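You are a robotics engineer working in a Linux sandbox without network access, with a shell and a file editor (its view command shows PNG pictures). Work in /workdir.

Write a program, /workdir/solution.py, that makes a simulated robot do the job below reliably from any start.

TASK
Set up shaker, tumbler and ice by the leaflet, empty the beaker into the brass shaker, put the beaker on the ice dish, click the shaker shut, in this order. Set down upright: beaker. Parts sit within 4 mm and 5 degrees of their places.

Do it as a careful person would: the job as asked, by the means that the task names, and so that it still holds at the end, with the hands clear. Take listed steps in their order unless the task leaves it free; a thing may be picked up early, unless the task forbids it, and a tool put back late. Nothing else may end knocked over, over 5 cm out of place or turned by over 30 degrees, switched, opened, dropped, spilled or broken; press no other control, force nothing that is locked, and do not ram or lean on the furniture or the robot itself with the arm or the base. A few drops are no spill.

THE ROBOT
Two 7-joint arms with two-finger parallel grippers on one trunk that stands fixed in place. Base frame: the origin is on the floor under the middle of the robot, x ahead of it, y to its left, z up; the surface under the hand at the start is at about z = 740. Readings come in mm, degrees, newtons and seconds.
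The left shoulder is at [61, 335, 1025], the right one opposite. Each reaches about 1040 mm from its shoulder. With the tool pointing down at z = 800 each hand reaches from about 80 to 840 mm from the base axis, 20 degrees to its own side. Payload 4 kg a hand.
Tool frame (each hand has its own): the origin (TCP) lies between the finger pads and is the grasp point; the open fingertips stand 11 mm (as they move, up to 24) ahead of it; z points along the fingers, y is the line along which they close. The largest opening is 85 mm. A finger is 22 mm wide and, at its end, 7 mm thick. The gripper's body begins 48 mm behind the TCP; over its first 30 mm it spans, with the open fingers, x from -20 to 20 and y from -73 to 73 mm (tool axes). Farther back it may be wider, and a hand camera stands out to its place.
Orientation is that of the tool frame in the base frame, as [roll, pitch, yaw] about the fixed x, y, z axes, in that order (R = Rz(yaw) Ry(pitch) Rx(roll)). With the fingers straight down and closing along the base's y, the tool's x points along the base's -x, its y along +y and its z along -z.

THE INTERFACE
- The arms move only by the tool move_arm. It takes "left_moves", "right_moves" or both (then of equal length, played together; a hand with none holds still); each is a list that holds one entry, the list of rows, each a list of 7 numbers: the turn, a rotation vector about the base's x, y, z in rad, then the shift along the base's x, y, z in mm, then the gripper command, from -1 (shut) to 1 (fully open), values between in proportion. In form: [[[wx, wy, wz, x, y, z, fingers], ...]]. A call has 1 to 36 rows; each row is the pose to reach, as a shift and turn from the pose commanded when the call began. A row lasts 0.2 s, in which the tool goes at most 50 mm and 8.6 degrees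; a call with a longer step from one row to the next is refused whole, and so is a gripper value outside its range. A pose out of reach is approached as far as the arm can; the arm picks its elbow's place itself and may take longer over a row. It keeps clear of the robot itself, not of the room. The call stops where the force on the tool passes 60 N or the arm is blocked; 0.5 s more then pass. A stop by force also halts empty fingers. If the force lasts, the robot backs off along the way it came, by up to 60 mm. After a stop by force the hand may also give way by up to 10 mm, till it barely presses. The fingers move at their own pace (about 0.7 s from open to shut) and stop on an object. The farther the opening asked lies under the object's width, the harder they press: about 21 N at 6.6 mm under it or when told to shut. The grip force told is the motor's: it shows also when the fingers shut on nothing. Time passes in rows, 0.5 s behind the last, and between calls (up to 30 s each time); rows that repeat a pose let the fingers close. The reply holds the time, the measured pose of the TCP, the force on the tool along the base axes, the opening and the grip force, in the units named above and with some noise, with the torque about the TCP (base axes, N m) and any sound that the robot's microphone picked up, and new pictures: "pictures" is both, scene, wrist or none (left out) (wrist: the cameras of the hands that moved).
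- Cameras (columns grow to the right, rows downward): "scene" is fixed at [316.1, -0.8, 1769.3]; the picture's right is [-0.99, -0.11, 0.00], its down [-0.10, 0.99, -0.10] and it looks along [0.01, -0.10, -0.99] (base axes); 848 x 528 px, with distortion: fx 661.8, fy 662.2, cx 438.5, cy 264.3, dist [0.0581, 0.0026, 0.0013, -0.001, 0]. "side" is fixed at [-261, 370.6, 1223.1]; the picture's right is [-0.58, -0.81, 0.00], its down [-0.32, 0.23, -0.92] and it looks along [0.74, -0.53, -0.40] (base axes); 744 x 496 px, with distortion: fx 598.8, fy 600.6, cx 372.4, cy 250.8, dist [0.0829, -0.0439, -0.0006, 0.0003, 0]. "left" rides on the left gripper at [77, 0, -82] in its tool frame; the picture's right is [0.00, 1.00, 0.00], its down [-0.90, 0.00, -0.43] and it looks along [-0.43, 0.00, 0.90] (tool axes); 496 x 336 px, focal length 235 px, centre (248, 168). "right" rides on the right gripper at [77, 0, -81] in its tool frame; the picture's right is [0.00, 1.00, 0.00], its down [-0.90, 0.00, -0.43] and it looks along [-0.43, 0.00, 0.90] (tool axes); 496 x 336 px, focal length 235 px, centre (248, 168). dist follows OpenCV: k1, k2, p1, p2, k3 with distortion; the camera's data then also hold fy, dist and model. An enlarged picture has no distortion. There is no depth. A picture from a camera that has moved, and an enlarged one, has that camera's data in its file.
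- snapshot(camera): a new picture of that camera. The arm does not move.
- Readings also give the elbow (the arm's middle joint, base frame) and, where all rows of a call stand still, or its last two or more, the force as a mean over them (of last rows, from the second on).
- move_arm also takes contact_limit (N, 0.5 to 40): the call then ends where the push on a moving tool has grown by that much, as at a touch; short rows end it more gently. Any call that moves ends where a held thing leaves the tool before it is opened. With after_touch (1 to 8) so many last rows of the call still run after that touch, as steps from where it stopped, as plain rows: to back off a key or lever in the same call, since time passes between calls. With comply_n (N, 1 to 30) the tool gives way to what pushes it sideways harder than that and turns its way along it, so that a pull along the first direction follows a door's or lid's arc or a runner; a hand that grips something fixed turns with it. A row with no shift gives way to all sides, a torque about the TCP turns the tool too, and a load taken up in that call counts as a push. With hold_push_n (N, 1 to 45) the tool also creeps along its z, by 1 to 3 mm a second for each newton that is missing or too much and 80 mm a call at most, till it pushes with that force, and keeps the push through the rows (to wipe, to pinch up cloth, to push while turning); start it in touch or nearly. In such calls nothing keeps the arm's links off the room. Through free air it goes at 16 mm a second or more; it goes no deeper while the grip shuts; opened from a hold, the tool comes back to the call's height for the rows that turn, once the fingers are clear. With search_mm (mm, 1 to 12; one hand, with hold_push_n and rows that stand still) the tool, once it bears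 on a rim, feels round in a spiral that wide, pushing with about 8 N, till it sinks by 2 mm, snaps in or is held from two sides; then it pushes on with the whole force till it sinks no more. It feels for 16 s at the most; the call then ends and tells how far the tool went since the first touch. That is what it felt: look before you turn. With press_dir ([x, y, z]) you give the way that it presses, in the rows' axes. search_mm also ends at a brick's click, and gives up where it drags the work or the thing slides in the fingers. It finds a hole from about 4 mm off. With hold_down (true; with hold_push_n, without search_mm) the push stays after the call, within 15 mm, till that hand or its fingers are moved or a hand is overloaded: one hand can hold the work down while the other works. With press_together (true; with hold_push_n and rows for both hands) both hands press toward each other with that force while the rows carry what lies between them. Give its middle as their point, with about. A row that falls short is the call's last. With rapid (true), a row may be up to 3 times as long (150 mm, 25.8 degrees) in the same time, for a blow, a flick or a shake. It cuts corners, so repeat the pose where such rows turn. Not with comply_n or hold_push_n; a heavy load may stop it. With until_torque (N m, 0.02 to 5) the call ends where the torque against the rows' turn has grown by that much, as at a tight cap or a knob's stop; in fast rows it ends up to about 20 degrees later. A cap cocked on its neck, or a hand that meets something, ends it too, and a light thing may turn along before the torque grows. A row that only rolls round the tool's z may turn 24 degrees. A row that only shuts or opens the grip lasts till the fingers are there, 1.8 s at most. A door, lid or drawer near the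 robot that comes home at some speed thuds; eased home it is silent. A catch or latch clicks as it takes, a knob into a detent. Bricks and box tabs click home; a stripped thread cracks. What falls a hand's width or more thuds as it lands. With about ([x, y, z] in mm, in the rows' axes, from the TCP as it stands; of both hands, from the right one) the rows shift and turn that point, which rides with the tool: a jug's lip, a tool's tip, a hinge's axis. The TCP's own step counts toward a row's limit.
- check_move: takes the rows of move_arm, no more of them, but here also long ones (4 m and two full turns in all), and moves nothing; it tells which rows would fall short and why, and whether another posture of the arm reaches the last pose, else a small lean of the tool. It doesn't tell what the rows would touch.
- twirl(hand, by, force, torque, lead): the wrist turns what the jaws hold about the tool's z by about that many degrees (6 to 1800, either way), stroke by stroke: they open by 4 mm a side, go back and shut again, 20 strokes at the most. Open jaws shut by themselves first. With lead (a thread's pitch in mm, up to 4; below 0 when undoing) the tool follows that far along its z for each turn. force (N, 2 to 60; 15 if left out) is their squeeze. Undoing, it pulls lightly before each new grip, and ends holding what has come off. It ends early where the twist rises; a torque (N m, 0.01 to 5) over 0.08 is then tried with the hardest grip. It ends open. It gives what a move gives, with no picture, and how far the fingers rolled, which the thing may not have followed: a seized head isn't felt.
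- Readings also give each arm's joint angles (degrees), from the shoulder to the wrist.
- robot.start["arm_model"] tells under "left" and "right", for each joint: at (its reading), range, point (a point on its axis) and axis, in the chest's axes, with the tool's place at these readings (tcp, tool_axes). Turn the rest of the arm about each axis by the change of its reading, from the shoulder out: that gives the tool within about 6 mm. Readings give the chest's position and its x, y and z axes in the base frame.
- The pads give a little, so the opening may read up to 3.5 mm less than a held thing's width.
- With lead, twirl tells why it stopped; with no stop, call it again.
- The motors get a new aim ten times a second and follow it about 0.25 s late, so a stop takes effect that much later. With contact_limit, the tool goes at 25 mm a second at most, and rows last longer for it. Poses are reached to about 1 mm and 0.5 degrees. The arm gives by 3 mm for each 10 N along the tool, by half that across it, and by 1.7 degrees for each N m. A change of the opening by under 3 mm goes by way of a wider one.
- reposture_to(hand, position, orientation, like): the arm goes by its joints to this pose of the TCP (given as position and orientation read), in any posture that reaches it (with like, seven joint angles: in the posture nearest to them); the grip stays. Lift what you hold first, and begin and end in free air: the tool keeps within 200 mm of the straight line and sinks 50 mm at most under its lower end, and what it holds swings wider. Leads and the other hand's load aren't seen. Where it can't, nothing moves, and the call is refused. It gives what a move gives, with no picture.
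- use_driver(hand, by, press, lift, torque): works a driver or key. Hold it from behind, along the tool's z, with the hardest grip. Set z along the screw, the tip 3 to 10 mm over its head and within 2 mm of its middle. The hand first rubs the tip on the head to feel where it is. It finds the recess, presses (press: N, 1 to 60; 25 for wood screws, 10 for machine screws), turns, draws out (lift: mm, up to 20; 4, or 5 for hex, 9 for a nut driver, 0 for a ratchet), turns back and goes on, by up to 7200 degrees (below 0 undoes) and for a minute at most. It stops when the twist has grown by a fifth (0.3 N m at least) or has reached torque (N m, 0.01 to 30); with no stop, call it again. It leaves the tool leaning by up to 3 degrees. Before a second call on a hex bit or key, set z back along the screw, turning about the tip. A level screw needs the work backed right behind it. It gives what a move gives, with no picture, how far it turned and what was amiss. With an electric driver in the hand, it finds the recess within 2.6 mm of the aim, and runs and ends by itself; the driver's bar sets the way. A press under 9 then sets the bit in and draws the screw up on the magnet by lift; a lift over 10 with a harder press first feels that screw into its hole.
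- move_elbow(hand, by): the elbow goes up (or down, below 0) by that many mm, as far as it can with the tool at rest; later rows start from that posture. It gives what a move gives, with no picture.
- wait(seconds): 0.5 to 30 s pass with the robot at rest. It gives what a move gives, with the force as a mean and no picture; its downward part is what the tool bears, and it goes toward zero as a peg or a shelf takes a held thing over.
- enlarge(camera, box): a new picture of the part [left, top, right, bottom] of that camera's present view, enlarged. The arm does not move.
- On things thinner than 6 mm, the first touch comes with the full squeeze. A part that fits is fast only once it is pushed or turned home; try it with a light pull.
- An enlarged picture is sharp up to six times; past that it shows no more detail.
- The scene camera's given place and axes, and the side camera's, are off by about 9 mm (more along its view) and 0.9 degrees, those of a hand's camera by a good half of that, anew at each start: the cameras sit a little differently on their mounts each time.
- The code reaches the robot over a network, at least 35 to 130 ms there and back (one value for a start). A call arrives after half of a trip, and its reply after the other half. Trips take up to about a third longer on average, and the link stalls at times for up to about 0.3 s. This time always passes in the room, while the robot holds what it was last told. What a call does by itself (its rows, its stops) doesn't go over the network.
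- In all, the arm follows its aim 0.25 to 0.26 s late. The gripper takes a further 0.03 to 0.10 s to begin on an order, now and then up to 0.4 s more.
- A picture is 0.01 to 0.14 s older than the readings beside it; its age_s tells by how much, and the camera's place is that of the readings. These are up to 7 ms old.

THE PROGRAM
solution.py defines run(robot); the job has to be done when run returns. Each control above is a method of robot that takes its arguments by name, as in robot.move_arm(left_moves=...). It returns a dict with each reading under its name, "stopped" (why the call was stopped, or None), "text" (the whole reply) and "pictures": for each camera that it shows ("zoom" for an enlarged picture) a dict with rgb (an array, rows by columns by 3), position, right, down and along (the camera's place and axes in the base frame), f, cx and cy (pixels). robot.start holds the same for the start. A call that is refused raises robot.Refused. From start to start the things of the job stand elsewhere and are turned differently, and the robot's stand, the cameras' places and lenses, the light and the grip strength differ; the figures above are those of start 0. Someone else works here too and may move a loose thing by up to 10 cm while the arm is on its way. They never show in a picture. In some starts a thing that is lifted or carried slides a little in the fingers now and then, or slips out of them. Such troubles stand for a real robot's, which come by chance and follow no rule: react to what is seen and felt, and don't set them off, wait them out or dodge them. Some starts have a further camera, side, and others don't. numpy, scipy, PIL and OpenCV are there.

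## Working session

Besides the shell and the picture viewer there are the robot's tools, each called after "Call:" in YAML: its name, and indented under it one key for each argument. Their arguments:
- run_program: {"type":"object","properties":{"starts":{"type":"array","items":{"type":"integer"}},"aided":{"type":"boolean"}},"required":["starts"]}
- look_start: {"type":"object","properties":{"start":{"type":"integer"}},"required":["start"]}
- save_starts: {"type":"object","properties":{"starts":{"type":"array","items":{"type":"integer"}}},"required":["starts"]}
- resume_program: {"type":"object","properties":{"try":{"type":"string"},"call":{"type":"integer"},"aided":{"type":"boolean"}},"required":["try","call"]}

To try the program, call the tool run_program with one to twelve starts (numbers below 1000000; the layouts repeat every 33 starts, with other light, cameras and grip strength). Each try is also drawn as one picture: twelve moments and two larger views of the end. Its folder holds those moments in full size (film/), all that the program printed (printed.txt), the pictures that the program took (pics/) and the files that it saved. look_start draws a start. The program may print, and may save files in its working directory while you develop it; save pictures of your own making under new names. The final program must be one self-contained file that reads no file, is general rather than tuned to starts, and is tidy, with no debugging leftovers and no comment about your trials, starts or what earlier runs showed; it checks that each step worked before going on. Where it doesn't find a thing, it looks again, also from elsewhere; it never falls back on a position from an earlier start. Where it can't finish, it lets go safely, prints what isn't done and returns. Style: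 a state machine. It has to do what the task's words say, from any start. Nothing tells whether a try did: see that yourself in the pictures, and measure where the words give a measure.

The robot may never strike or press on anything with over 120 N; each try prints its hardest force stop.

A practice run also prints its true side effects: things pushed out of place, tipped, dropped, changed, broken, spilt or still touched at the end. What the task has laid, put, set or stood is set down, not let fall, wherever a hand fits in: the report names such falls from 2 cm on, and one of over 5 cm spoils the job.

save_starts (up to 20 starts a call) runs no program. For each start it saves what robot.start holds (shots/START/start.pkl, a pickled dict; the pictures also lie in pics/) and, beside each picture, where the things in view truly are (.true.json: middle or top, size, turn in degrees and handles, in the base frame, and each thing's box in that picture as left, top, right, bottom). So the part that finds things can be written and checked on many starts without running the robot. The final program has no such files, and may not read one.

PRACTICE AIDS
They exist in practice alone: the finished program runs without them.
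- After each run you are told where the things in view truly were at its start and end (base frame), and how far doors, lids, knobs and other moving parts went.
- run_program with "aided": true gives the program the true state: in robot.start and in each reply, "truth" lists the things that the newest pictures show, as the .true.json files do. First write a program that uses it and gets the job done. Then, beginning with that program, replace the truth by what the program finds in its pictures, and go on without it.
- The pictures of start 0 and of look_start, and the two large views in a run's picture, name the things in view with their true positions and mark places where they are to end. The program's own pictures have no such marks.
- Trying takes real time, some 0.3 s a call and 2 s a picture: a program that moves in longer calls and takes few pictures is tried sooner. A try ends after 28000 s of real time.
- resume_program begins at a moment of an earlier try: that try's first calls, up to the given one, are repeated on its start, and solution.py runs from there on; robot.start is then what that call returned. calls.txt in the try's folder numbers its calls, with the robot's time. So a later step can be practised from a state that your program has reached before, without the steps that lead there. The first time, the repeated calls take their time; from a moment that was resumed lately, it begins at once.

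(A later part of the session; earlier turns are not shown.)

View /workdir/v/a.png

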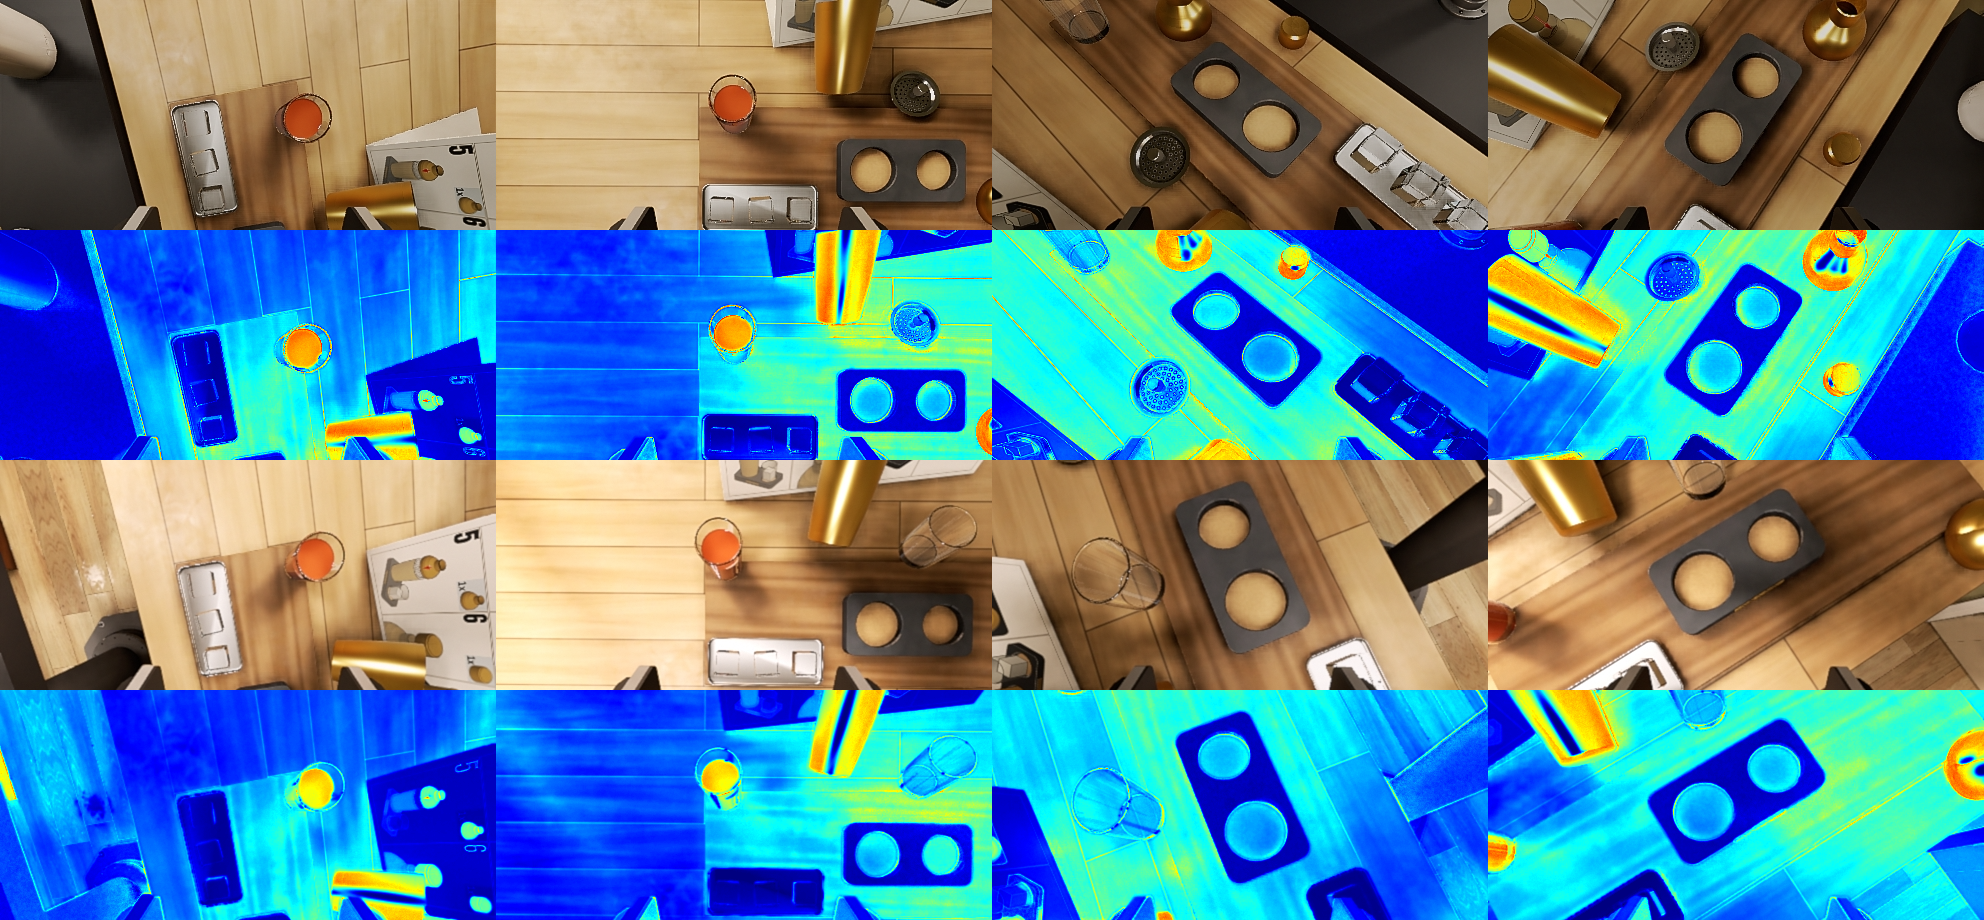

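```bash
cd /workdir && cat src/00_head.py src/10_arm.py
```

```text
"""Sets up a cocktail shaker by its leaflet, fills it from the beaker and clicks it shut.

Lengths are in mm, angles in degrees, forces in N; places are in the robot's base frame.
"""
import cv2
import numpy as np
from scipy import ndimage
from scipy.spatial.transform import Rotation

UP = np.array([0.0, 0.0, 1.0])
HANDS = ("left", "right")


class Trouble(Exception):
    """A step did not work out."""


# ---------------------------------------------------------------- geometry

def unit(v):
    v = np.asarray(v, float)
    return v / np.maximum(np.linalg.norm(v, axis=-1, keepdims=True), 1e-12)


def level(azimuth):
    """The level unit vector at this azimuth."""
    a = np.radians(azimuth)
    return np.array([np.cos(a), np.sin(a), 0.0])


def azimuth_of(v):
    return float(np.degrees(np.arctan2(v[1], v[0])))


def angle_between(a, b):
    return float(np.degrees(np.arccos(np.clip(unit(a) @ unit(b), -1, 1))))


def wrap(angle, period=360.0):
    return (angle + period / 2) % period - period / 2


def turn(axis, angle):
    return Rotation.from_rotvec(unit(axis) * np.radians(angle)).as_matrix()


def rotvec(R):
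    return Rotation.from_matrix(R).as_rotvec()


def swing(a, b):
    """The least turn that takes direction a to direction b."""
    axis = np.cross(a, b)
    if np.linalg.norm(axis) < 1e-9:
        return np.eye(3) if np.dot(a, b) > 0 else turn(np.cross(a, [0.3, 0.5, 0.8]), 180)
    return turn(axis, angle_between(a, b))


class Pose:
    """A place p and an orientation R."""

    def __init__(self, p=(0, 0, 0), R=None):
        self.p = np.array(p, float)
        self.R = np.eye(3) if R is None else np.array(R, float)

    def __matmul__(self, other):
        return Pose(self.p + self.R @ other.p, self.R @ other.R)

    def __call__(self, points):
        return np.asarray(points, float) @ self.R.T + self.p

    def local(self, points):
        return (np.asarray(points, float) - self.p) @ self.R

    def inverse(self):
        return Pose(-self.R.T @ self.p, self.R.T)

    def shifted(self, by):
        return Pose(self.p + by, self.R)

    def at_height(self, z):
        return Pose([self.p[0], self.p[1], z], self.R)

    def turned(self, R, about):
        return Pose(about + R @ (self.p - about), R @ self.R)

    def towards(self, other, part):
        step = Rotation.from_rotvec(part * rotvec(other.R @ self.R.T)).as_matrix()
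        return Pose(self.p + part * (other.p - self.p), step @ self.R)

    def gap(self, other):
        """Distance and angle to the other pose."""
        angle = np.degrees(np.linalg.norm(rotvec(other.R @ self.R.T)))
        return float(np.linalg.norm(other.p - self.p)), float(angle)

    @property
    def axis(self):
        return self.R[:, 2]

    @property
    def tilt(self):
        return angle_between(self.axis, UP)

    @property
    def yaw(self):
        return azimuth_of(self.R[:, 0])


def tool_axes(heading, lean=0.0):
    """Fingers down with the camera on the heading's side; lean swings them out that way."""
    h, t = level(heading), np.radians(lean)
    x, z = h * np.cos(t) + UP * np.sin(t), h * np.sin(t) - UP * np.cos(t)
    return np.column_stack([x, np.cross(z, x), z])


# ---------------------------------------------------------------- the arms

class Kinematics:
    """One arm's joints, worked out for many postures at once."""

    EASY = np.array([0.0, 15.0, 0.0, 85.0, 0.0, 80.0, 0.0])

    def __init__(self, model, chest):
        self.at = np.array(model["at"], float)
        self.low, self.high = np.array(model["range"], float).T
        self.points = np.array(model["point"], float) + chest
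        self.axes = unit(model["axis"])
        self.tcp = np.array(model["tcp"], float) + chest
        self.tool = np.array(model["tool_axes"], float).T
        self.cross = np.array([np.cross(np.eye(3), a) for a in self.axes])
        self.shoulder = self.points[1]

    def forward(self, q):
        """Tool places, tool axes, joint points and joint axes."""
        d = np.radians(q - self.at)
        R, t = np.tile(np.eye(3), (len(q), 1, 1)), np.zeros((len(q), 3))
        points, axes = [], []
        for i, K in enumerate(self.cross):
            points.append(R @ self.points[i] + t)
            axes.append(R @ self.axes[i])
            s, c = np.sin(d[:, i, None, None]), np.cos(d[:, i, None, None])
            R = R @ (np.eye(3) + s * K + (1 - c) * (K @ K))
            t = points[-1] - R @ self.points[i]
        return R @ self.tcp + t, R @ self.tool, np.stack(points, 1), np.stack(axes, 1)

    def solve(self, q, p, R, rounds):
        """Postures near q for the tool poses (p, R), and by how much they miss."""
        middle, half = (self.high + self.low) / 2, (self.high - self.low) / 2
        for k in range(rounds + 1):
            tcp, tool, points, axes = self.forward(q)
            twist = Rotation.from_matrix(R @ tool.transpose(0, 2, 1)).as_rotvec()
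            error = np.hstack([(p - tcp) / 300, twist])
            if k == rounds:
                return q, 300 * np.linalg.norm(error, axis=1)
            lever = np.cross(axes, tcp[:, None] - points) / 300
            J = np.concatenate([lever, axes], 2).transpose(0, 2, 1)
            Jt = J.transpose(0, 2, 1)
            pull = -0.4 * ((q - middle) / half) ** 5
            pull[:, :3] += np.cross(axes[:, :3], points[:, 3:4] - points[:, :3])[:, :, 2] / 3000
            rest = error - (J @ pull[:, :, None])[:, :, 0]
            step = pull + (Jt @ np.linalg.solve(J @ Jt + 4e-4 * np.eye(6), rest[:, :, None]))[:, :, 0]
            step /= np.maximum(1, np.abs(step).max(1, keepdims=True) / 0.35)
            q = np.clip(q + np.degrees(step), self.low, self.high)

    def margin(self, q, miss):
        """Degrees left to the nearest joint's end; below zero where the pose is missed."""
        room = np.minimum(q - self.low, self.high - q)
        room[:, 3] = np.minimum(q[:, 3] - 14, 2 * (self.high[3] - q[:, 3]))
        room[:, 5] = np.minimum(room[:, 5], np.abs(q[:, 5]) + 3)
        return np.where(miss < 6, room.min(1), -miss)

    def follow(self, q, paths):
        """Runs along equally long lists of poses; gives last postures and least margins."""
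        q = np.broadcast_to(q, (len(paths), 7)).astype(float)
        least = np.full(len(paths), np.inf)
        p0, R0 = self.forward(q)[:2]
        for k in range(len(paths[0])):
            p1, R1 = np.array([a[k].p for a in paths]), np.array([a[k].R for a in paths])
            twist = Rotation.from_matrix(R1 @ R0.transpose(0, 2, 1)).as_rotvec()
            far = max(np.linalg.norm(p1 - p0, axis=1).max() / 80, np.linalg.norm(twist, axis=1).max() / 0.3)
            steps = int(far) + 1
            for part in np.arange(1, steps + 1) / steps:
                R = Rotation.from_rotvec(part * twist).as_matrix() @ R0
                q, miss = self.solve(q, p0 + part * (p1 - p0), R, 4)
                least = np.minimum(least, self.margin(q, miss))
            p0, R0 = p1, R1
        return q, least

    def easy_postures(self, poses):
        """For each pose the posture with the elbow up and the joints unwound, and its margin."""
        p, R = np.array([a.p for a in poses]), np.array([a.R for a in poses])
        q = np.tile(self.EASY, (len(poses), 1))
        out = p - 310 * R[:, :, 2] - self.shoulder
        q[:, 0] = np.clip(np.degrees(np.arctan2(out[:, 1], out[:, 0])), -110, 110) * self.axes[0, 2]
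        q, miss = self.solve(q, p, R, 30)
        return q, self.margin(q, miss)


class Arm:
    """Moves one arm through poses given in the base frame."""

    FULL_OPENING = 85.0

    def __init__(self, link, side):
        self.link, self.side = link, side
        self.sign = 1 if side == "left" else -1
        start = link.robot.start
        self.kinematics = Kinematics(start["arm_model"][side], np.array(start["chest position"], float))
        self.aim = self.pose
        self.opening = self.FULL_OPENING

    def read(self, name):
        return np.array(self.link.reply[f"{self.side}_{name}"], float)

    @property
    def pose(self):
        R = Rotation.from_euler("xyz", self.read("orientation"), degrees=True).as_matrix()
        return Pose(self.read("position"), R)

    @property
    def joints(self):
        return self.read("joint angles")

    @property
    def width(self):
        return float(self.read("grip_width"))

    @property
    def force(self):
        return self.read("wrist_force")

    def outward(self, point):
        """The azimuth at which the point lies from the shoulder."""
        return azimuth_of(point - self.kinematics.shoulder)

    def play(self, poses, **options):
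        """One call with a row for each pose; tells why it stopped, if it did."""
        fingers = float(np.clip(2 * self.opening / self.FULL_OPENING - 1, -1, 1))
        rows = [[*map(float, rotvec(a.R @ self.aim.R.T)), *map(float, a.p - self.aim.p), fingers] for a in poses]
        stopped = self.link.call("move_arm", **{f"{self.side}_moves": [rows]}, **options)["stopped"]
        distance, angle = self.pose.gap(poses[-1])
        led_off = any(name in options for name in ("hold_push_n", "comply_n"))
        self.aim = self.pose if stopped or led_off or distance > 8 or angle > 4 else poses[-1]
        return stopped

    def move(self, *way, speed=220.0, spin=40.0, gently=False, rest=0, **options):
        """Goes along straight lines through the poses; gently, it eases in and out."""
        corners = [self.aim, *way]
        gaps = np.array([a.gap(b) for a, b in zip(corners, corners[1:])])
        times = np.concatenate([[0], np.cumsum(np.maximum(gaps[:, 0] / speed, gaps[:, 1] / spin) + 1e-6)])
        count = int(np.ceil(times[-1] / 0.2)) + (3 if gently else 0)
        pace = np.ones(count)
        if gently:
            pace = np.minimum(1, np.minimum(np.arange(1, count + 1), np.arange(count, 0, -1)) / 4)
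        poses = []
        for t in times[-1] * np.cumsum(pace) / pace.sum():
            k = min(np.searchsorted(times, t), len(way)) - 1
            poses.append(corners[k].towards(corners[k + 1], min(1, (t - times[k]) / (times[k + 1] - times[k]))))
        poses += [way[-1]] * rest
        for first in range(0, len(poses), 36):
            part = poses[first:first + 36]
            stopped = self.play(part, **options)
            if stopped:
                return stopped
            if self.aim is not part[-1] and not {"hold_push_n", "comply_n"} & set(options):
                return "out of reach"
        return None

    def set_fingers(self, opening):
        self.opening = opening
        self.play([self.aim])

    def reposture(self, pose, like):
        angles = Rotation.from_matrix(pose.R).as_euler("xyz", degrees=True)
        try:
            self.link.call("reposture_to", hand=self.side, position=pose.p.tolist(),
                           orientation=angles.tolist(), like=[float(a) for a in like])
        except self.link.robot.Refused:
            return False
        self.aim = self.pose
        return self.pose.gap(pose)[0] < 10


class Link:
    """Calls the robot and keeps its newest readings."""

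    def __init__(self, robot):
        self.robot, self.reply = robot, robot.start

    def call(self, name, **arguments):
        self.reply = getattr(self.robot, name)(**arguments)
        return self.reply
```

```bash
cd /workdir && cat src/20_view.py src/30_shapes.py
```

```text
# ---------------------------------------------------------------- pictures

class View:
    """A picture free of distortion, with its camera's data."""

    def __init__(self, picture, mount=None, hidden=None):
        self.rgb = picture["rgb"]
        self.f, self.centre = float(picture["f"]), np.array([picture["cx"], picture["cy"]], float) - 0.5
        axes = np.column_stack([picture[name] for name in ("right", "down", "along")])
        self.told = Pose(picture["position"], Rotation.from_matrix(axes).as_matrix())
        self.mount = mount or Pose()
        self.hidden = hidden
        self._slopes = None

    @property
    def camera(self):
        return self.told @ self.mount

    def project(self, points):
        """Pixels and depths of the points."""
        q = self.camera.local(points)
        depth = np.maximum(q[..., 2], 1e-3)
        return self.centre + self.f * q[..., :2] / depth[..., None], depth

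    def shows(self, pixels, border=3, masked=True):
        height, width = self.rgb.shape[:2]
        inside = (pixels > border).all(-1) & (pixels < (width - 1 - border, height - 1 - border)).all(-1)
        if masked and self.hidden is not None:
            at = np.where(inside[..., None], pixels, 0).astype(int)
            inside &= ~self.hidden[at[..., 1], at[..., 0]]
        return inside

    def colours(self, points):
        """Colours at those of the points that the picture shows."""
        pixels = self.project(points)[0]
        at = np.round(pixels[self.shows(pixels)]).astype(int)
        return self.rgb[at[:, 1], at[:, 0]].astype(float)

    @property
    def slopes(self):
        """How colour changes at each pixel: the sums of dx dx, dx dy and dy dy."""
        if self._slopes is None:
            self._slopes = colour_slopes(self.rgb, 0.8)
        return self._slopes

    def plan(self, grid, z, image=None):
        """The picture as a map of the level plane at height z, and where that map is valid."""
        camera = self.camera
        K = np.array([[self.f, 0, self.centre[0]], [0, self.f, self.centre[1]], [0, 0, 1]])
        onto = np.column_stack([[grid.step, 0, 0], [0, grid.step, 0], np.append(grid.low, z) - camera.p])
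        H = K @ camera.R.T @ onto
        free = np.ones(self.rgb.shape[:2], np.uint8) if self.hidden is None else (~self.hidden).astype(np.uint8)
        warped = cv2.warpPerspective(self.rgb if image is None else image, H, grid.size,
                                     flags=cv2.INTER_LINEAR | cv2.WARP_INVERSE_MAP, borderMode=cv2.BORDER_REPLICATE)
        valid = cv2.warpPerspective(free, H, grid.size, flags=cv2.INTER_NEAREST | cv2.WARP_INVERSE_MAP)
        ahead = H[2, 0] * np.arange(grid.size[0]) + H[2, 1] * np.arange(grid.size[1])[:, None] + H[2, 2] > 0
        return warped, (valid > 0) & ahead


class Grid:
    """A level raster; its columns run along x and its rows along y."""

    def __init__(self, low, high, step):
        self.low, self.step = np.array(low[:2], float), step
        self.size = tuple(int(n) + 1 for n in (np.array(high[:2]) - self.low) / step)

    def place(self, row, column, z):
        return np.array([*(self.low + self.step * np.array([column, row])), z])

    def points(self, z):
        rows, columns = np.mgrid[:self.size[1], :self.size[0]] * self.step
        return np.dstack([columns + self.low[0], rows + self.low[1], np.full(rows.shape, z)])


def colour_slopes(rgb, blur):
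    image = cv2.GaussianBlur(np.log(rgb.astype(np.float32) + 25), (0, 0), blur)
    dx, dy = (cv2.Scharr(image, -1, *order, scale=1 / 32) for order in ((1, 0), (0, 1)))
    ones = np.ones((1, 3), np.float32)
    return cv2.merge([cv2.transform(a * b, ones) for a, b in ((dx, dx), (dx, dy), (dy, dy))])


def edge_strength(slopes, nx, ny):
    """How much more the colour changes across the direction (nx, ny) than along it."""
    xx, xy, yy = slopes[..., 0], slopes[..., 1], slopes[..., 2]
    across = np.maximum(nx * nx * xx + 2 * nx * ny * xy + ny * ny * yy, 0)
    return np.sqrt(across) - np.sqrt(np.maximum(xx + yy - across, 0))


def warmth(rgb):
    """Near 0 for grey things and larger for wood and brass."""
    rgb = np.asarray(rgb, np.float32)
    return (rgb[..., 0] - rgb[..., 2]) / (rgb[..., 0] + rgb[..., 2] + 20)


def yellowness(rgb):
    """Larger for brass than for wood or the drink."""
    rgb = np.asarray(rgb, np.float32)
    return (rgb[..., 1] - rgb[..., 2]) / (rgb[..., 1] + rgb[..., 2] + 12)


def redness(rgb):
    """Larger for the drink than for anything else."""
    rgb = np.asarray(rgb, np.float32)
    return (rgb[..., 0] + rgb[..., 2] - 2 * rgb[..., 1]) / (rgb.sum(-1) + 40)


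def peaks(score, count, apart):
    """The highest cells of a map, each some cells apart from the others."""
    score, found = score.copy(), []
    for _ in range(count):
        row, column = np.unravel_index(np.argmax(score), score.shape)
        found.append((float(score[row, column]), row, column))
        score[max(0, row - apart):row + apart + 1, max(0, column - apart):column + apart + 1] = -np.inf
    return found


# ---------------------------------------------------------------- fitting outlines to edges

class Edges:
    """The picture edges that lie near a shape's outline, as distances in mm across it."""

    KEPT = 5

    def __init__(self, shape, pose, views, reach, others=()):
        parts = [self.search(shape, pose, view, k, reach, others) for k, view in enumerate(views)]
        parts = [part for part in parts if part]
        self.count = sum(len(part[0]) for part in parts)
        if parts:
            self.points, self.normals, self.offsets, self.strengths, self.grain, self.view = (
                np.concatenate(a) for a in zip(*parts))

    def search(self, shape, pose, view, number, reach, others):
        camera = view.camera
        pixel, depth = view.project(pose(shape.middle))
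        if not view.shows(pixel, -view.f * (shape.radius + shape.height) / depth, masked=False):
            return None
        points, tangents = shape.outline(pose.local(camera.p))
        points, tangents = pose(points), tangents @ pose.R.T
        pixels, depth = view.project(points)
        keep = view.shows(pixels) & (depth > 30)
        for other in others:
            keep[keep] = ~other.hides(points[keep], camera.p)
        if keep.sum() < 4:
            return None
        points, tangents, pixels, depth = (a[keep] for a in (points, tangents, pixels, depth))
        normals = unit(np.cross(points - camera.p, tangents))
        flat = (normals @ camera.R)[:, :2]
        grain = depth / view.f * np.linalg.norm(flat, axis=1)
        flat = unit(flat).astype(np.float32)
        span = int(np.clip(reach / np.median(grain), 3, 150)) + 1
        path = pixels[:, None] + np.arange(-span, span + 1)[:, None] * flat[:, None]
        slopes = cv2.remap(view.slopes, path.astype(np.float32), None, cv2.INTER_LINEAR)
        strength = np.maximum(edge_strength(slopes, flat[:, :1], flat[:, 1:]), 0) * view.shows(path, 1)
        before, here, after = strength[:, :-2], strength[:, 1:-1], strength[:, 2:]
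        tops = np.where((here > before) & (here >= after), here, 0)
        where = np.arange(1 - span, span) + 0.5 * (before - after) / np.minimum(before - 2 * here + after, -1e-9)
        best = np.argsort(-tops / (1 + (where / span) ** 2), axis=1)[:, :self.KEPT]
        tops, where = np.take_along_axis(tops, best, 1), np.take_along_axis(where, best, 1)
        offsets = np.where(tops > 0, where, 1e3) * grain[:, None]
        strengths = tops ** 2 / (tops ** 2 + shape.contrast ** 2)
        return points, normals, offsets, strengths, grain, np.full(len(points), number)

    def levers(self, about):
        """How far a shift and a turn about that point carry each point across the outline."""
        return np.hstack([self.normals, np.cross(self.points - about, self.normals)])

    def match(self, moved, slack):
        width = np.hypot(slack, 0.7 * self.grain)
        return self.strengths * np.exp(-0.5 * ((self.offsets - moved[..., None]) / width[:, None]) ** 2), width

    def settle(self, levers, starts, stiffness, slacks, rest=0.0):
        """From each start, the small move that lays the outline best onto edges; gives the best one."""
        moves = np.array(starts, float)
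        for slack in slacks:
            for _ in range(3):
                fit, width = self.match(moves @ levers.T, slack)
                total = fit.sum(2)
                goal = (fit * self.offsets).sum(2) / (total + 1e-9)
                weighted = (total / (total + 0.15) / width ** 2)[:, :, None] * levers
                moves = np.linalg.solve(levers.T @ weighted + np.diag(stiffness),
                                        ((goal[:, None] @ weighted)[:, 0] + stiffness * rest)[..., None])[..., 0]
        merit = self.match(moves @ levers.T, slacks[-1])[0].max(2).sum(1)
        return moves[np.argmax(merit - 0.1 * (moves - rest) ** 2 @ stiffness)]

    def agreement(self, slack=0.4):
        """For each point, from 0 to 1, how well an edge lies on it."""
        return self.match(np.zeros(self.count), slack)[0].max(1)


def fit_pose(shape, pose, views, reach, others=(), freedom=None):
    """Fits a pose that is off by up to reach; gives it with the share of its outline that is seen.

    freedom holds how far the pose is expected to shift along, and turn about, the base's axes.
    """
    freedom = np.array(freedom if freedom is not None else [30, 30, 30, 30, 30, 30], float)
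    freedom[3:] = np.radians(freedom[3:])
    spread = np.minimum(freedom, 0.5 * reach / np.array([1, 1, 1] + [1.5 * shape.radius] * 3))
    starts = np.vstack([np.zeros(6), np.random.default_rng(0).normal(size=(11, 6)) * spread])
    done = np.zeros(6)
    for width, slacks in ((1.5 * reach, (reach / 3, reach / 6)), (reach / 2 + 1, (reach / 6, 0.7)), (2, (0.5, 0.3))):
        edges = Edges(shape, pose, views, width, others)
        if edges.count < 12:
            return pose, 0.0
        middle = pose(shape.middle)
        move = edges.settle(edges.levers(middle), starts, 1 / freedom ** 2, slacks, -done)
        pose = pose.turned(Rotation.from_rotvec(move[3:]).as_matrix(), middle).shifted(move[:3])
        done, starts = done + move, np.zeros((1, 6))
    edges = Edges(shape, pose, views, 2, others)
    return pose, float(edges.agreement().mean()) if edges.count >= 12 else 0.0


def fit_mount(shape, pose, views):
    """Corrects the mount that the views share, by a thing that stands level; gives its pose and fit."""
    mount = views[0].mount
    stiffness = 1 / np.array([20, 20, 1e-3, 1e-5, 1e-5, 0.2, 6, 6, 6, 0.012, 0.012, 0.012]) ** 2
    for reach, slacks in ((12, (5, 3, 2)), (5, (2, 1, 0.6)), (2, (0.5, 0.3)), (1.5, (0.3, 0.15))):
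        edges = Edges(shape, pose, views, reach)
        if edges.count < 60:
            return pose, 0.0
        by_camera = np.zeros((edges.count, 6))
        for k, view in enumerate(views):
            levers = -edges.levers(view.camera.p)[edges.view == k]
            by_camera[edges.view == k] = np.hstack([levers[:, :3] @ view.camera.R, levers[:, 3:] @ view.camera.R])
        rest = np.concatenate([np.zeros(6), -mount.p, -rotvec(mount.R)])
        move = edges.settle(np.hstack([edges.levers(pose.p), by_camera]), np.zeros((1, 12)), stiffness, slacks, rest)
        pose = pose.turned(Rotation.from_rotvec(move[3:6]).as_matrix(), pose.p).shifted(move[:3])
        moved = mount @ Pose(move[6:9], Rotation.from_rotvec(move[9:]).as_matrix())
        mount.p, mount.R = moved.p, moved.R
    return pose, float(Edges(shape, pose, views, 2).agreement().mean())


# ---------------------------------------------------------------- shapes
# A shape's origin is the middle of its foot. Its outline, as seen from an eye in its own frame,
# is a set of points with their tangents; its distance is below zero inside it.

def circle(radius, z, count=None, x=0.0):
    count = count or int(max(16, radius * 1.5))
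    a = (np.arange(count) + 0.5) * 2 * np.pi / count
    return (np.column_stack([x + radius * np.cos(a), radius * np.sin(a), np.full(count, z)]),
            np.column_stack([-np.sin(a), np.cos(a), np.zeros(count)]))


def stroke(start, end, spacing=4.0):
    start, end = np.array(start, float), np.array(end, float)
    count = int(np.linalg.norm(end - start) / spacing) + 2
    return np.linspace(start, end, count), np.tile(unit(end - start), (count, 1))


def joined(lines):
    return np.vstack([line[0] for line in lines]), np.vstack([line[1] for line in lines])


def only(line, keep):
    return line[0][keep], line[1][keep]


def oblong(half_x, half_y, corner, z):
    """A level rounded oblong, run anticlockwise."""
    x, y = half_x - corner, half_y - corner
    points, tangents = circle(corner, z, 12)
    corners = (points + np.sign(points) * [x, y, 0], tangents)
    return joined([corners, stroke([half_x, -y, z], [half_x, y, z]), stroke([x, half_y, z], [-x, half_y, z]),
                   stroke([-half_x, y, z], [-half_x, -y, z]), stroke([-x, -half_y, z], [x, -half_y, z])])


def facing(line, eye):
    """How far the eye stands on the outer side of each point of a level, anticlockwise line."""
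    return ((eye - line[0]) * np.cross(line[1], UP)).sum(1)


class Block:
    """A shape that fills a box."""

    contrast = 0.04
    clear = False

    def __init__(self, length, width, height):
        self.half = np.array([length, width, height]) / 2
        self.height, self.middle = height, UP * height / 2
        self.radius = float(np.hypot(length, width) / 2)

    def distance(self, points):
        out = np.abs(points - self.middle) - self.half
        return np.linalg.norm(np.maximum(out, 0), axis=-1) + np.minimum(out.max(-1), 0)


class Stand(Block):
    """The slate stand; its wells are given by their place along it and their radius."""

    WELLS = {"shaker": (48.0, 36.0), "tumbler": (-54.0, 31.8)}
    FLOOR = 7.8

    def outline(self, eye):
        rim = oblong(100, 50, 13, 18.5)
        lines = [only(rim, facing(rim, eye) < 0)]
        for x, radius in self.WELLS.values():
            lip, floor = circle(radius + 0.7, 18.3, x=x), circle(radius, self.FLOOR - 0.3, x=x)
            lines += [only(lip, facing(lip, eye) > 0.08 * eye[2]), only(floor, facing(floor, eye) < -0.05 * eye[2])]
        return joined(lines)


class Dish(Block):
    FLOOR = 4.0

    def outline(self, eye):
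        return oblong(94.5, 38.5, 14, 8)


class Cube(Block):
    contrast = 0.02
    clear = True

    def outline(self, eye):
        seen, lines = eye - self.middle, []
        for along, a, b in ((0, 1, 2), (1, 2, 0), (2, 0, 1)):
            for sa, sb in ((1, 1), (1, -1), (-1, 1), (-1, -1)):
                if sa * seen[a] > 18.5 or sb * seen[b] > 18.5:
                    mid = self.middle + 17.7 * (sa * np.eye(3)[a] + sb * np.eye(3)[b])
                    lines.append(stroke(mid - 14 * np.eye(3)[along], mid + 14 * np.eye(3)[along], 3))
        return joined(lines) if lines else (np.zeros((0, 3)), np.zeros((0, 3)))


class Leaflet:
    """The card on its easel; its origin is the middle of its lower edge, and it leans back along x."""

    contrast, clear, radius, height = 0.04, False, 210.0, 265.0
    SLOPE = np.array([135.0, 0.0, 265.0])
    middle = SLOPE / 4

    def outline(self, eye):
        side = np.array([0, 210.0, 0])
        return joined([stroke(-side, side, 6)] + [stroke(s * side, s * side + self.SLOPE / 2, 6) for s in (1, -1)])

    def distance(self, points):
        x, y, z = np.moveaxis(points, -1, 0)
        out = np.stack([points @ unit([-self.SLOPE[2], 0, self.SLOPE[0]]), np.abs(y) - 210, z - 265, x - 200], -1)
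        return np.linalg.norm(np.maximum(out, 0), axis=-1) + np.minimum(out.max(-1), 0)


class Round:
    """A body of revolution, by its profile of (radius, height) and the rings that show as edges.

    An open vessel has a wall of the given thickness above a floor of the given height.
    """

    def __init__(self, profile, rings, clear=False, wall=None, floor=0.0):
        self.profile, self.rings = np.array(profile, float), rings
        self.clear, self.wall, self.floor = clear, wall, floor
        self.contrast = 0.03 if clear else 0.04
        self.radius, self.height = self.profile.max(0)
        self.middle = UP * self.height / 2
        steps = np.diff(self.profile, axis=0)
        self.normals = np.vstack([[0, -1], unit(np.column_stack([steps[:, 1], -steps[:, 0]])), [0, 1]])

    def radius_at(self, z):
        return np.interp(z, self.profile[:, 1], self.profile[:, 0])

    def outline(self, eye):
        lines = [circle(*ring) for ring in self.rings]
        for k, corner in enumerate(self.profile):
            if tuple(corner) not in self.rings:
                ring = circle(*corner)
                out, up = facing(ring, eye), eye[2] - corner[1]
                below, above = (out * n[0] + up * n[1] for n in self.normals[k:k + 2])
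                lines.append(only(ring, below * above < 0))
        for a, b, normal in zip(self.profile, self.profile[1:], self.normals[1:]):
            if normal[0] > 0.3 and b[1] - a[1] > 4:
                cosine = (a[0] - normal[1] / normal[0] * (eye[2] - a[1])) / max(np.hypot(*eye[:2]), 1e-6)
                for side in (1, -1) if abs(cosine) < 0.95 else ():
                    out = level(azimuth_of(eye) + side * np.degrees(np.arccos(cosine)))
                    line = stroke(a[0] * out + a[1] * UP, b[0] * out + b[1] * UP)
                    lines.append(only(line, slice(1, -1)))
        points, tangents = joined(lines)
        ray = points[:, None] + np.geomspace(1.5, 110, 16)[:, None] * unit(eye - points)[:, None]
        z = ray[..., 2]
        inside = (np.hypot(ray[..., 0], ray[..., 1]) < self.radius_at(z) - 0.5) & (z > 0.2) & (z < self.height - 0.2)
        return only((points, tangents), ~inside.any(1))

    def distance(self, points, hollow=False):
        r, z = np.hypot(points[..., 0], points[..., 1]), points[..., 2]
        corners = np.vstack([[0, 0], self.profile, [0, self.height]])
        here, least = np.stack([r, z], -1), np.inf
        for a, b in zip(corners, corners[1:]):
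            part = np.clip((here - a) @ (b - a) / ((b - a) @ (b - a)), 0, 1)
            least = np.minimum(least, np.linalg.norm(here - a - part[..., None] * (b - a), axis=-1))
        outer = self.radius_at(z)
        solid = np.where((r < outer) & (z > 0) & (z < self.height), -least, least)
        if not (hollow and self.wall):
            return solid
        inner = outer - self.wall - r
        within = np.minimum(np.hypot(inner, np.maximum(z - self.height, 0)), z - self.floor)
        return np.where((inner > 0) & (z > self.floor), within, np.maximum(solid, -self.wall))


SHAPES = {
    "board": Block(660, 210, 10),
    "stand": Stand(200, 100, 20),
    "dish": Dish(190, 78, 9),
    "cube": Cube(37, 37, 37),
    "leaflet": Leaflet(),
    "shaker": Round([(33.0, 0), (34.2, 3), (41, 118)], [(41, 118), (39.3, 118)], wall=3, floor=3.5),
    "tumbler": Round([(30, 0), (33, 71)], [(33, 71), (30.7, 71)], clear=True, wall=3, floor=8),
    "beaker": Round([(26, 0), (29, 111)], [(29, 111), (26.7, 111)], clear=True, wall=3, floor=7),
    "strainer": Round([(36, 0), (37.5, 7), (41, 7.5), (41, 8.7), (5, 8.8), (5, 14), (8, 14.5), (8, 26), (6.5, 27)],
                      [(41, 8.7), (35.5, 8.7), (8, 26)]),
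    "lid": Round([(43.8, 0), (44.3, 11.5), (41, 20.5), (33, 31.5), (20, 41), (20, 58)], [(20, 58), (18.3, 58)]),
    "cap": Round([(23.2, 0), (23.2, 20.3), (20.3, 24)], [(23.2, 20.3), (20.3, 24)]),
}


class Thing:
    """Something on the table, where it was last seen."""

    def __init__(self, kind, pose, score=1.0):
        self.kind, self.shape, self.pose, self.score = kind, SHAPES[kind], pose, score

    @property
    def centre(self):
        return self.pose(self.shape.middle)

    def distance(self, points, **options):
        return self.shape.distance(self.pose.local(points), **options)

    def hides(self, points, eye):
        """Which of the points it keeps the eye from seeing."""
        rays = unit(eye - points)
        nearest = ((self.centre - points) * rays).sum(1)
        size = np.hypot(self.shape.radius, self.shape.height / 2)
        hidden = np.linalg.norm(points + np.maximum(nearest, 0)[:, None] * rays - self.centre, axis=1) < size
        if hidden.any():
            along = np.maximum(nearest[hidden, None] + np.linspace(-size, size, 11), 3)
            probes = points[hidden, None] + along[..., None] * rays[hidden, None]
            hidden[hidden] = (self.distance(probes, **({"hollow": False} if isinstance(self.shape, Round) else {})) < -0.5).any(1)
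        return hidden


# ---------------------------------------------------------------- the hand's shape, in the tool frame

CAMERA_PLACE = np.array([77.0, 0.0, -82.0])


def fingertip(opening):
    """How far the fingertips stand ahead of the TCP."""
    return float(np.sqrt(57 ** 2 - (opening / 2 - 6.2) ** 2) - 33)


def finger_parts(opening):
    """Pad, backing, joint and links of a finger on the +y side: a half width in x and corners (y, z)."""
    y, z = opening / 2, fingertip(opening)
    knuckle = np.array([np.interp(opening, [0, 37, 85], [58, 68, 73]), np.interp(opening, [0, 37, 85], [-68, -76, -90])])
    return [(11, [(y, z), (y + 7, z), (y + 7, z - 40), (y, z - 40)]),
            (11, [(y + 7, z - 6), (y + 13.5, z - 7), (y + 13.5, z - 39), (y + 7, z - 39)]),
            (13.5, [(y + 13.5, z - 39), (y + 30, z - 46), (y + 31, z - 55), (y + 13.5, z - 56)]),
            (13.5, [(y + 31, z - 50), tuple(knuckle), tuple(knuckle - [13, 4]), (y + 18, z - 56)]),
            (19.5, [(y + 1, z - 43), (y + 13, z - 41), (19, -85), (7, -85)]),
            (20, [(0, -55), (24, -55), (38, -85), (0, -85)])]


def finger_mask(view, tool, opening, margin):
    """The pixels of a hand's view that its own fingers cover."""
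    mask = np.zeros(view.rgb.shape[:2], np.uint8)
    for half, corners in finger_parts(opening):
        for side in (1, -1):
            points = np.array([[x, side * (y + dy), z + dz] for y, z in corners for x in (-half - margin, half + margin)
                               for dy in (-margin, margin) for dz in (-margin, margin)])
            pixels, depth = view.project(tool(points))
            pixels = np.clip(pixels[depth > 5], -2e4, 2e4).astype(np.int32)
            cv2.fillConvexPoly(mask, cv2.convexHull(pixels), 1)
    return mask > 0


def hand_body(opening):
    """Balls that fill the hand and the wrist, as centres and radii."""
    balls = []
    for half, corners in finger_parts(opening):
        for a, b in zip(corners, corners[1:] + corners[:1]):
            for y, z in np.linspace(a, b, int(np.hypot(a[0] - b[0], a[1] - b[1]) / 9) + 1, endpoint=False):
                balls += [(x, side * y, z, 0) for x in (-half, 0, half) for side in (1, -1)]
    balls += [(0, 0, -112, 40), (0, 0, -145, 45), (0, 0, -185, 47), (0, 0, -230, 47), (0, 0, -275, 50), (0, 0, -315, 55)]
    balls += [(82 + x, y, -93 + x / 2, 18) for x in (-10, 10) for y in (-10, 10)] + [(55, 0, -125, 18)]
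    balls += [(60, y, -185, 28) for y in (-25, 0, 25)] + [(-45, 0, -150, 28)]
    balls = np.array(balls, float)
    return balls[:, :3], balls[:, 3]
```

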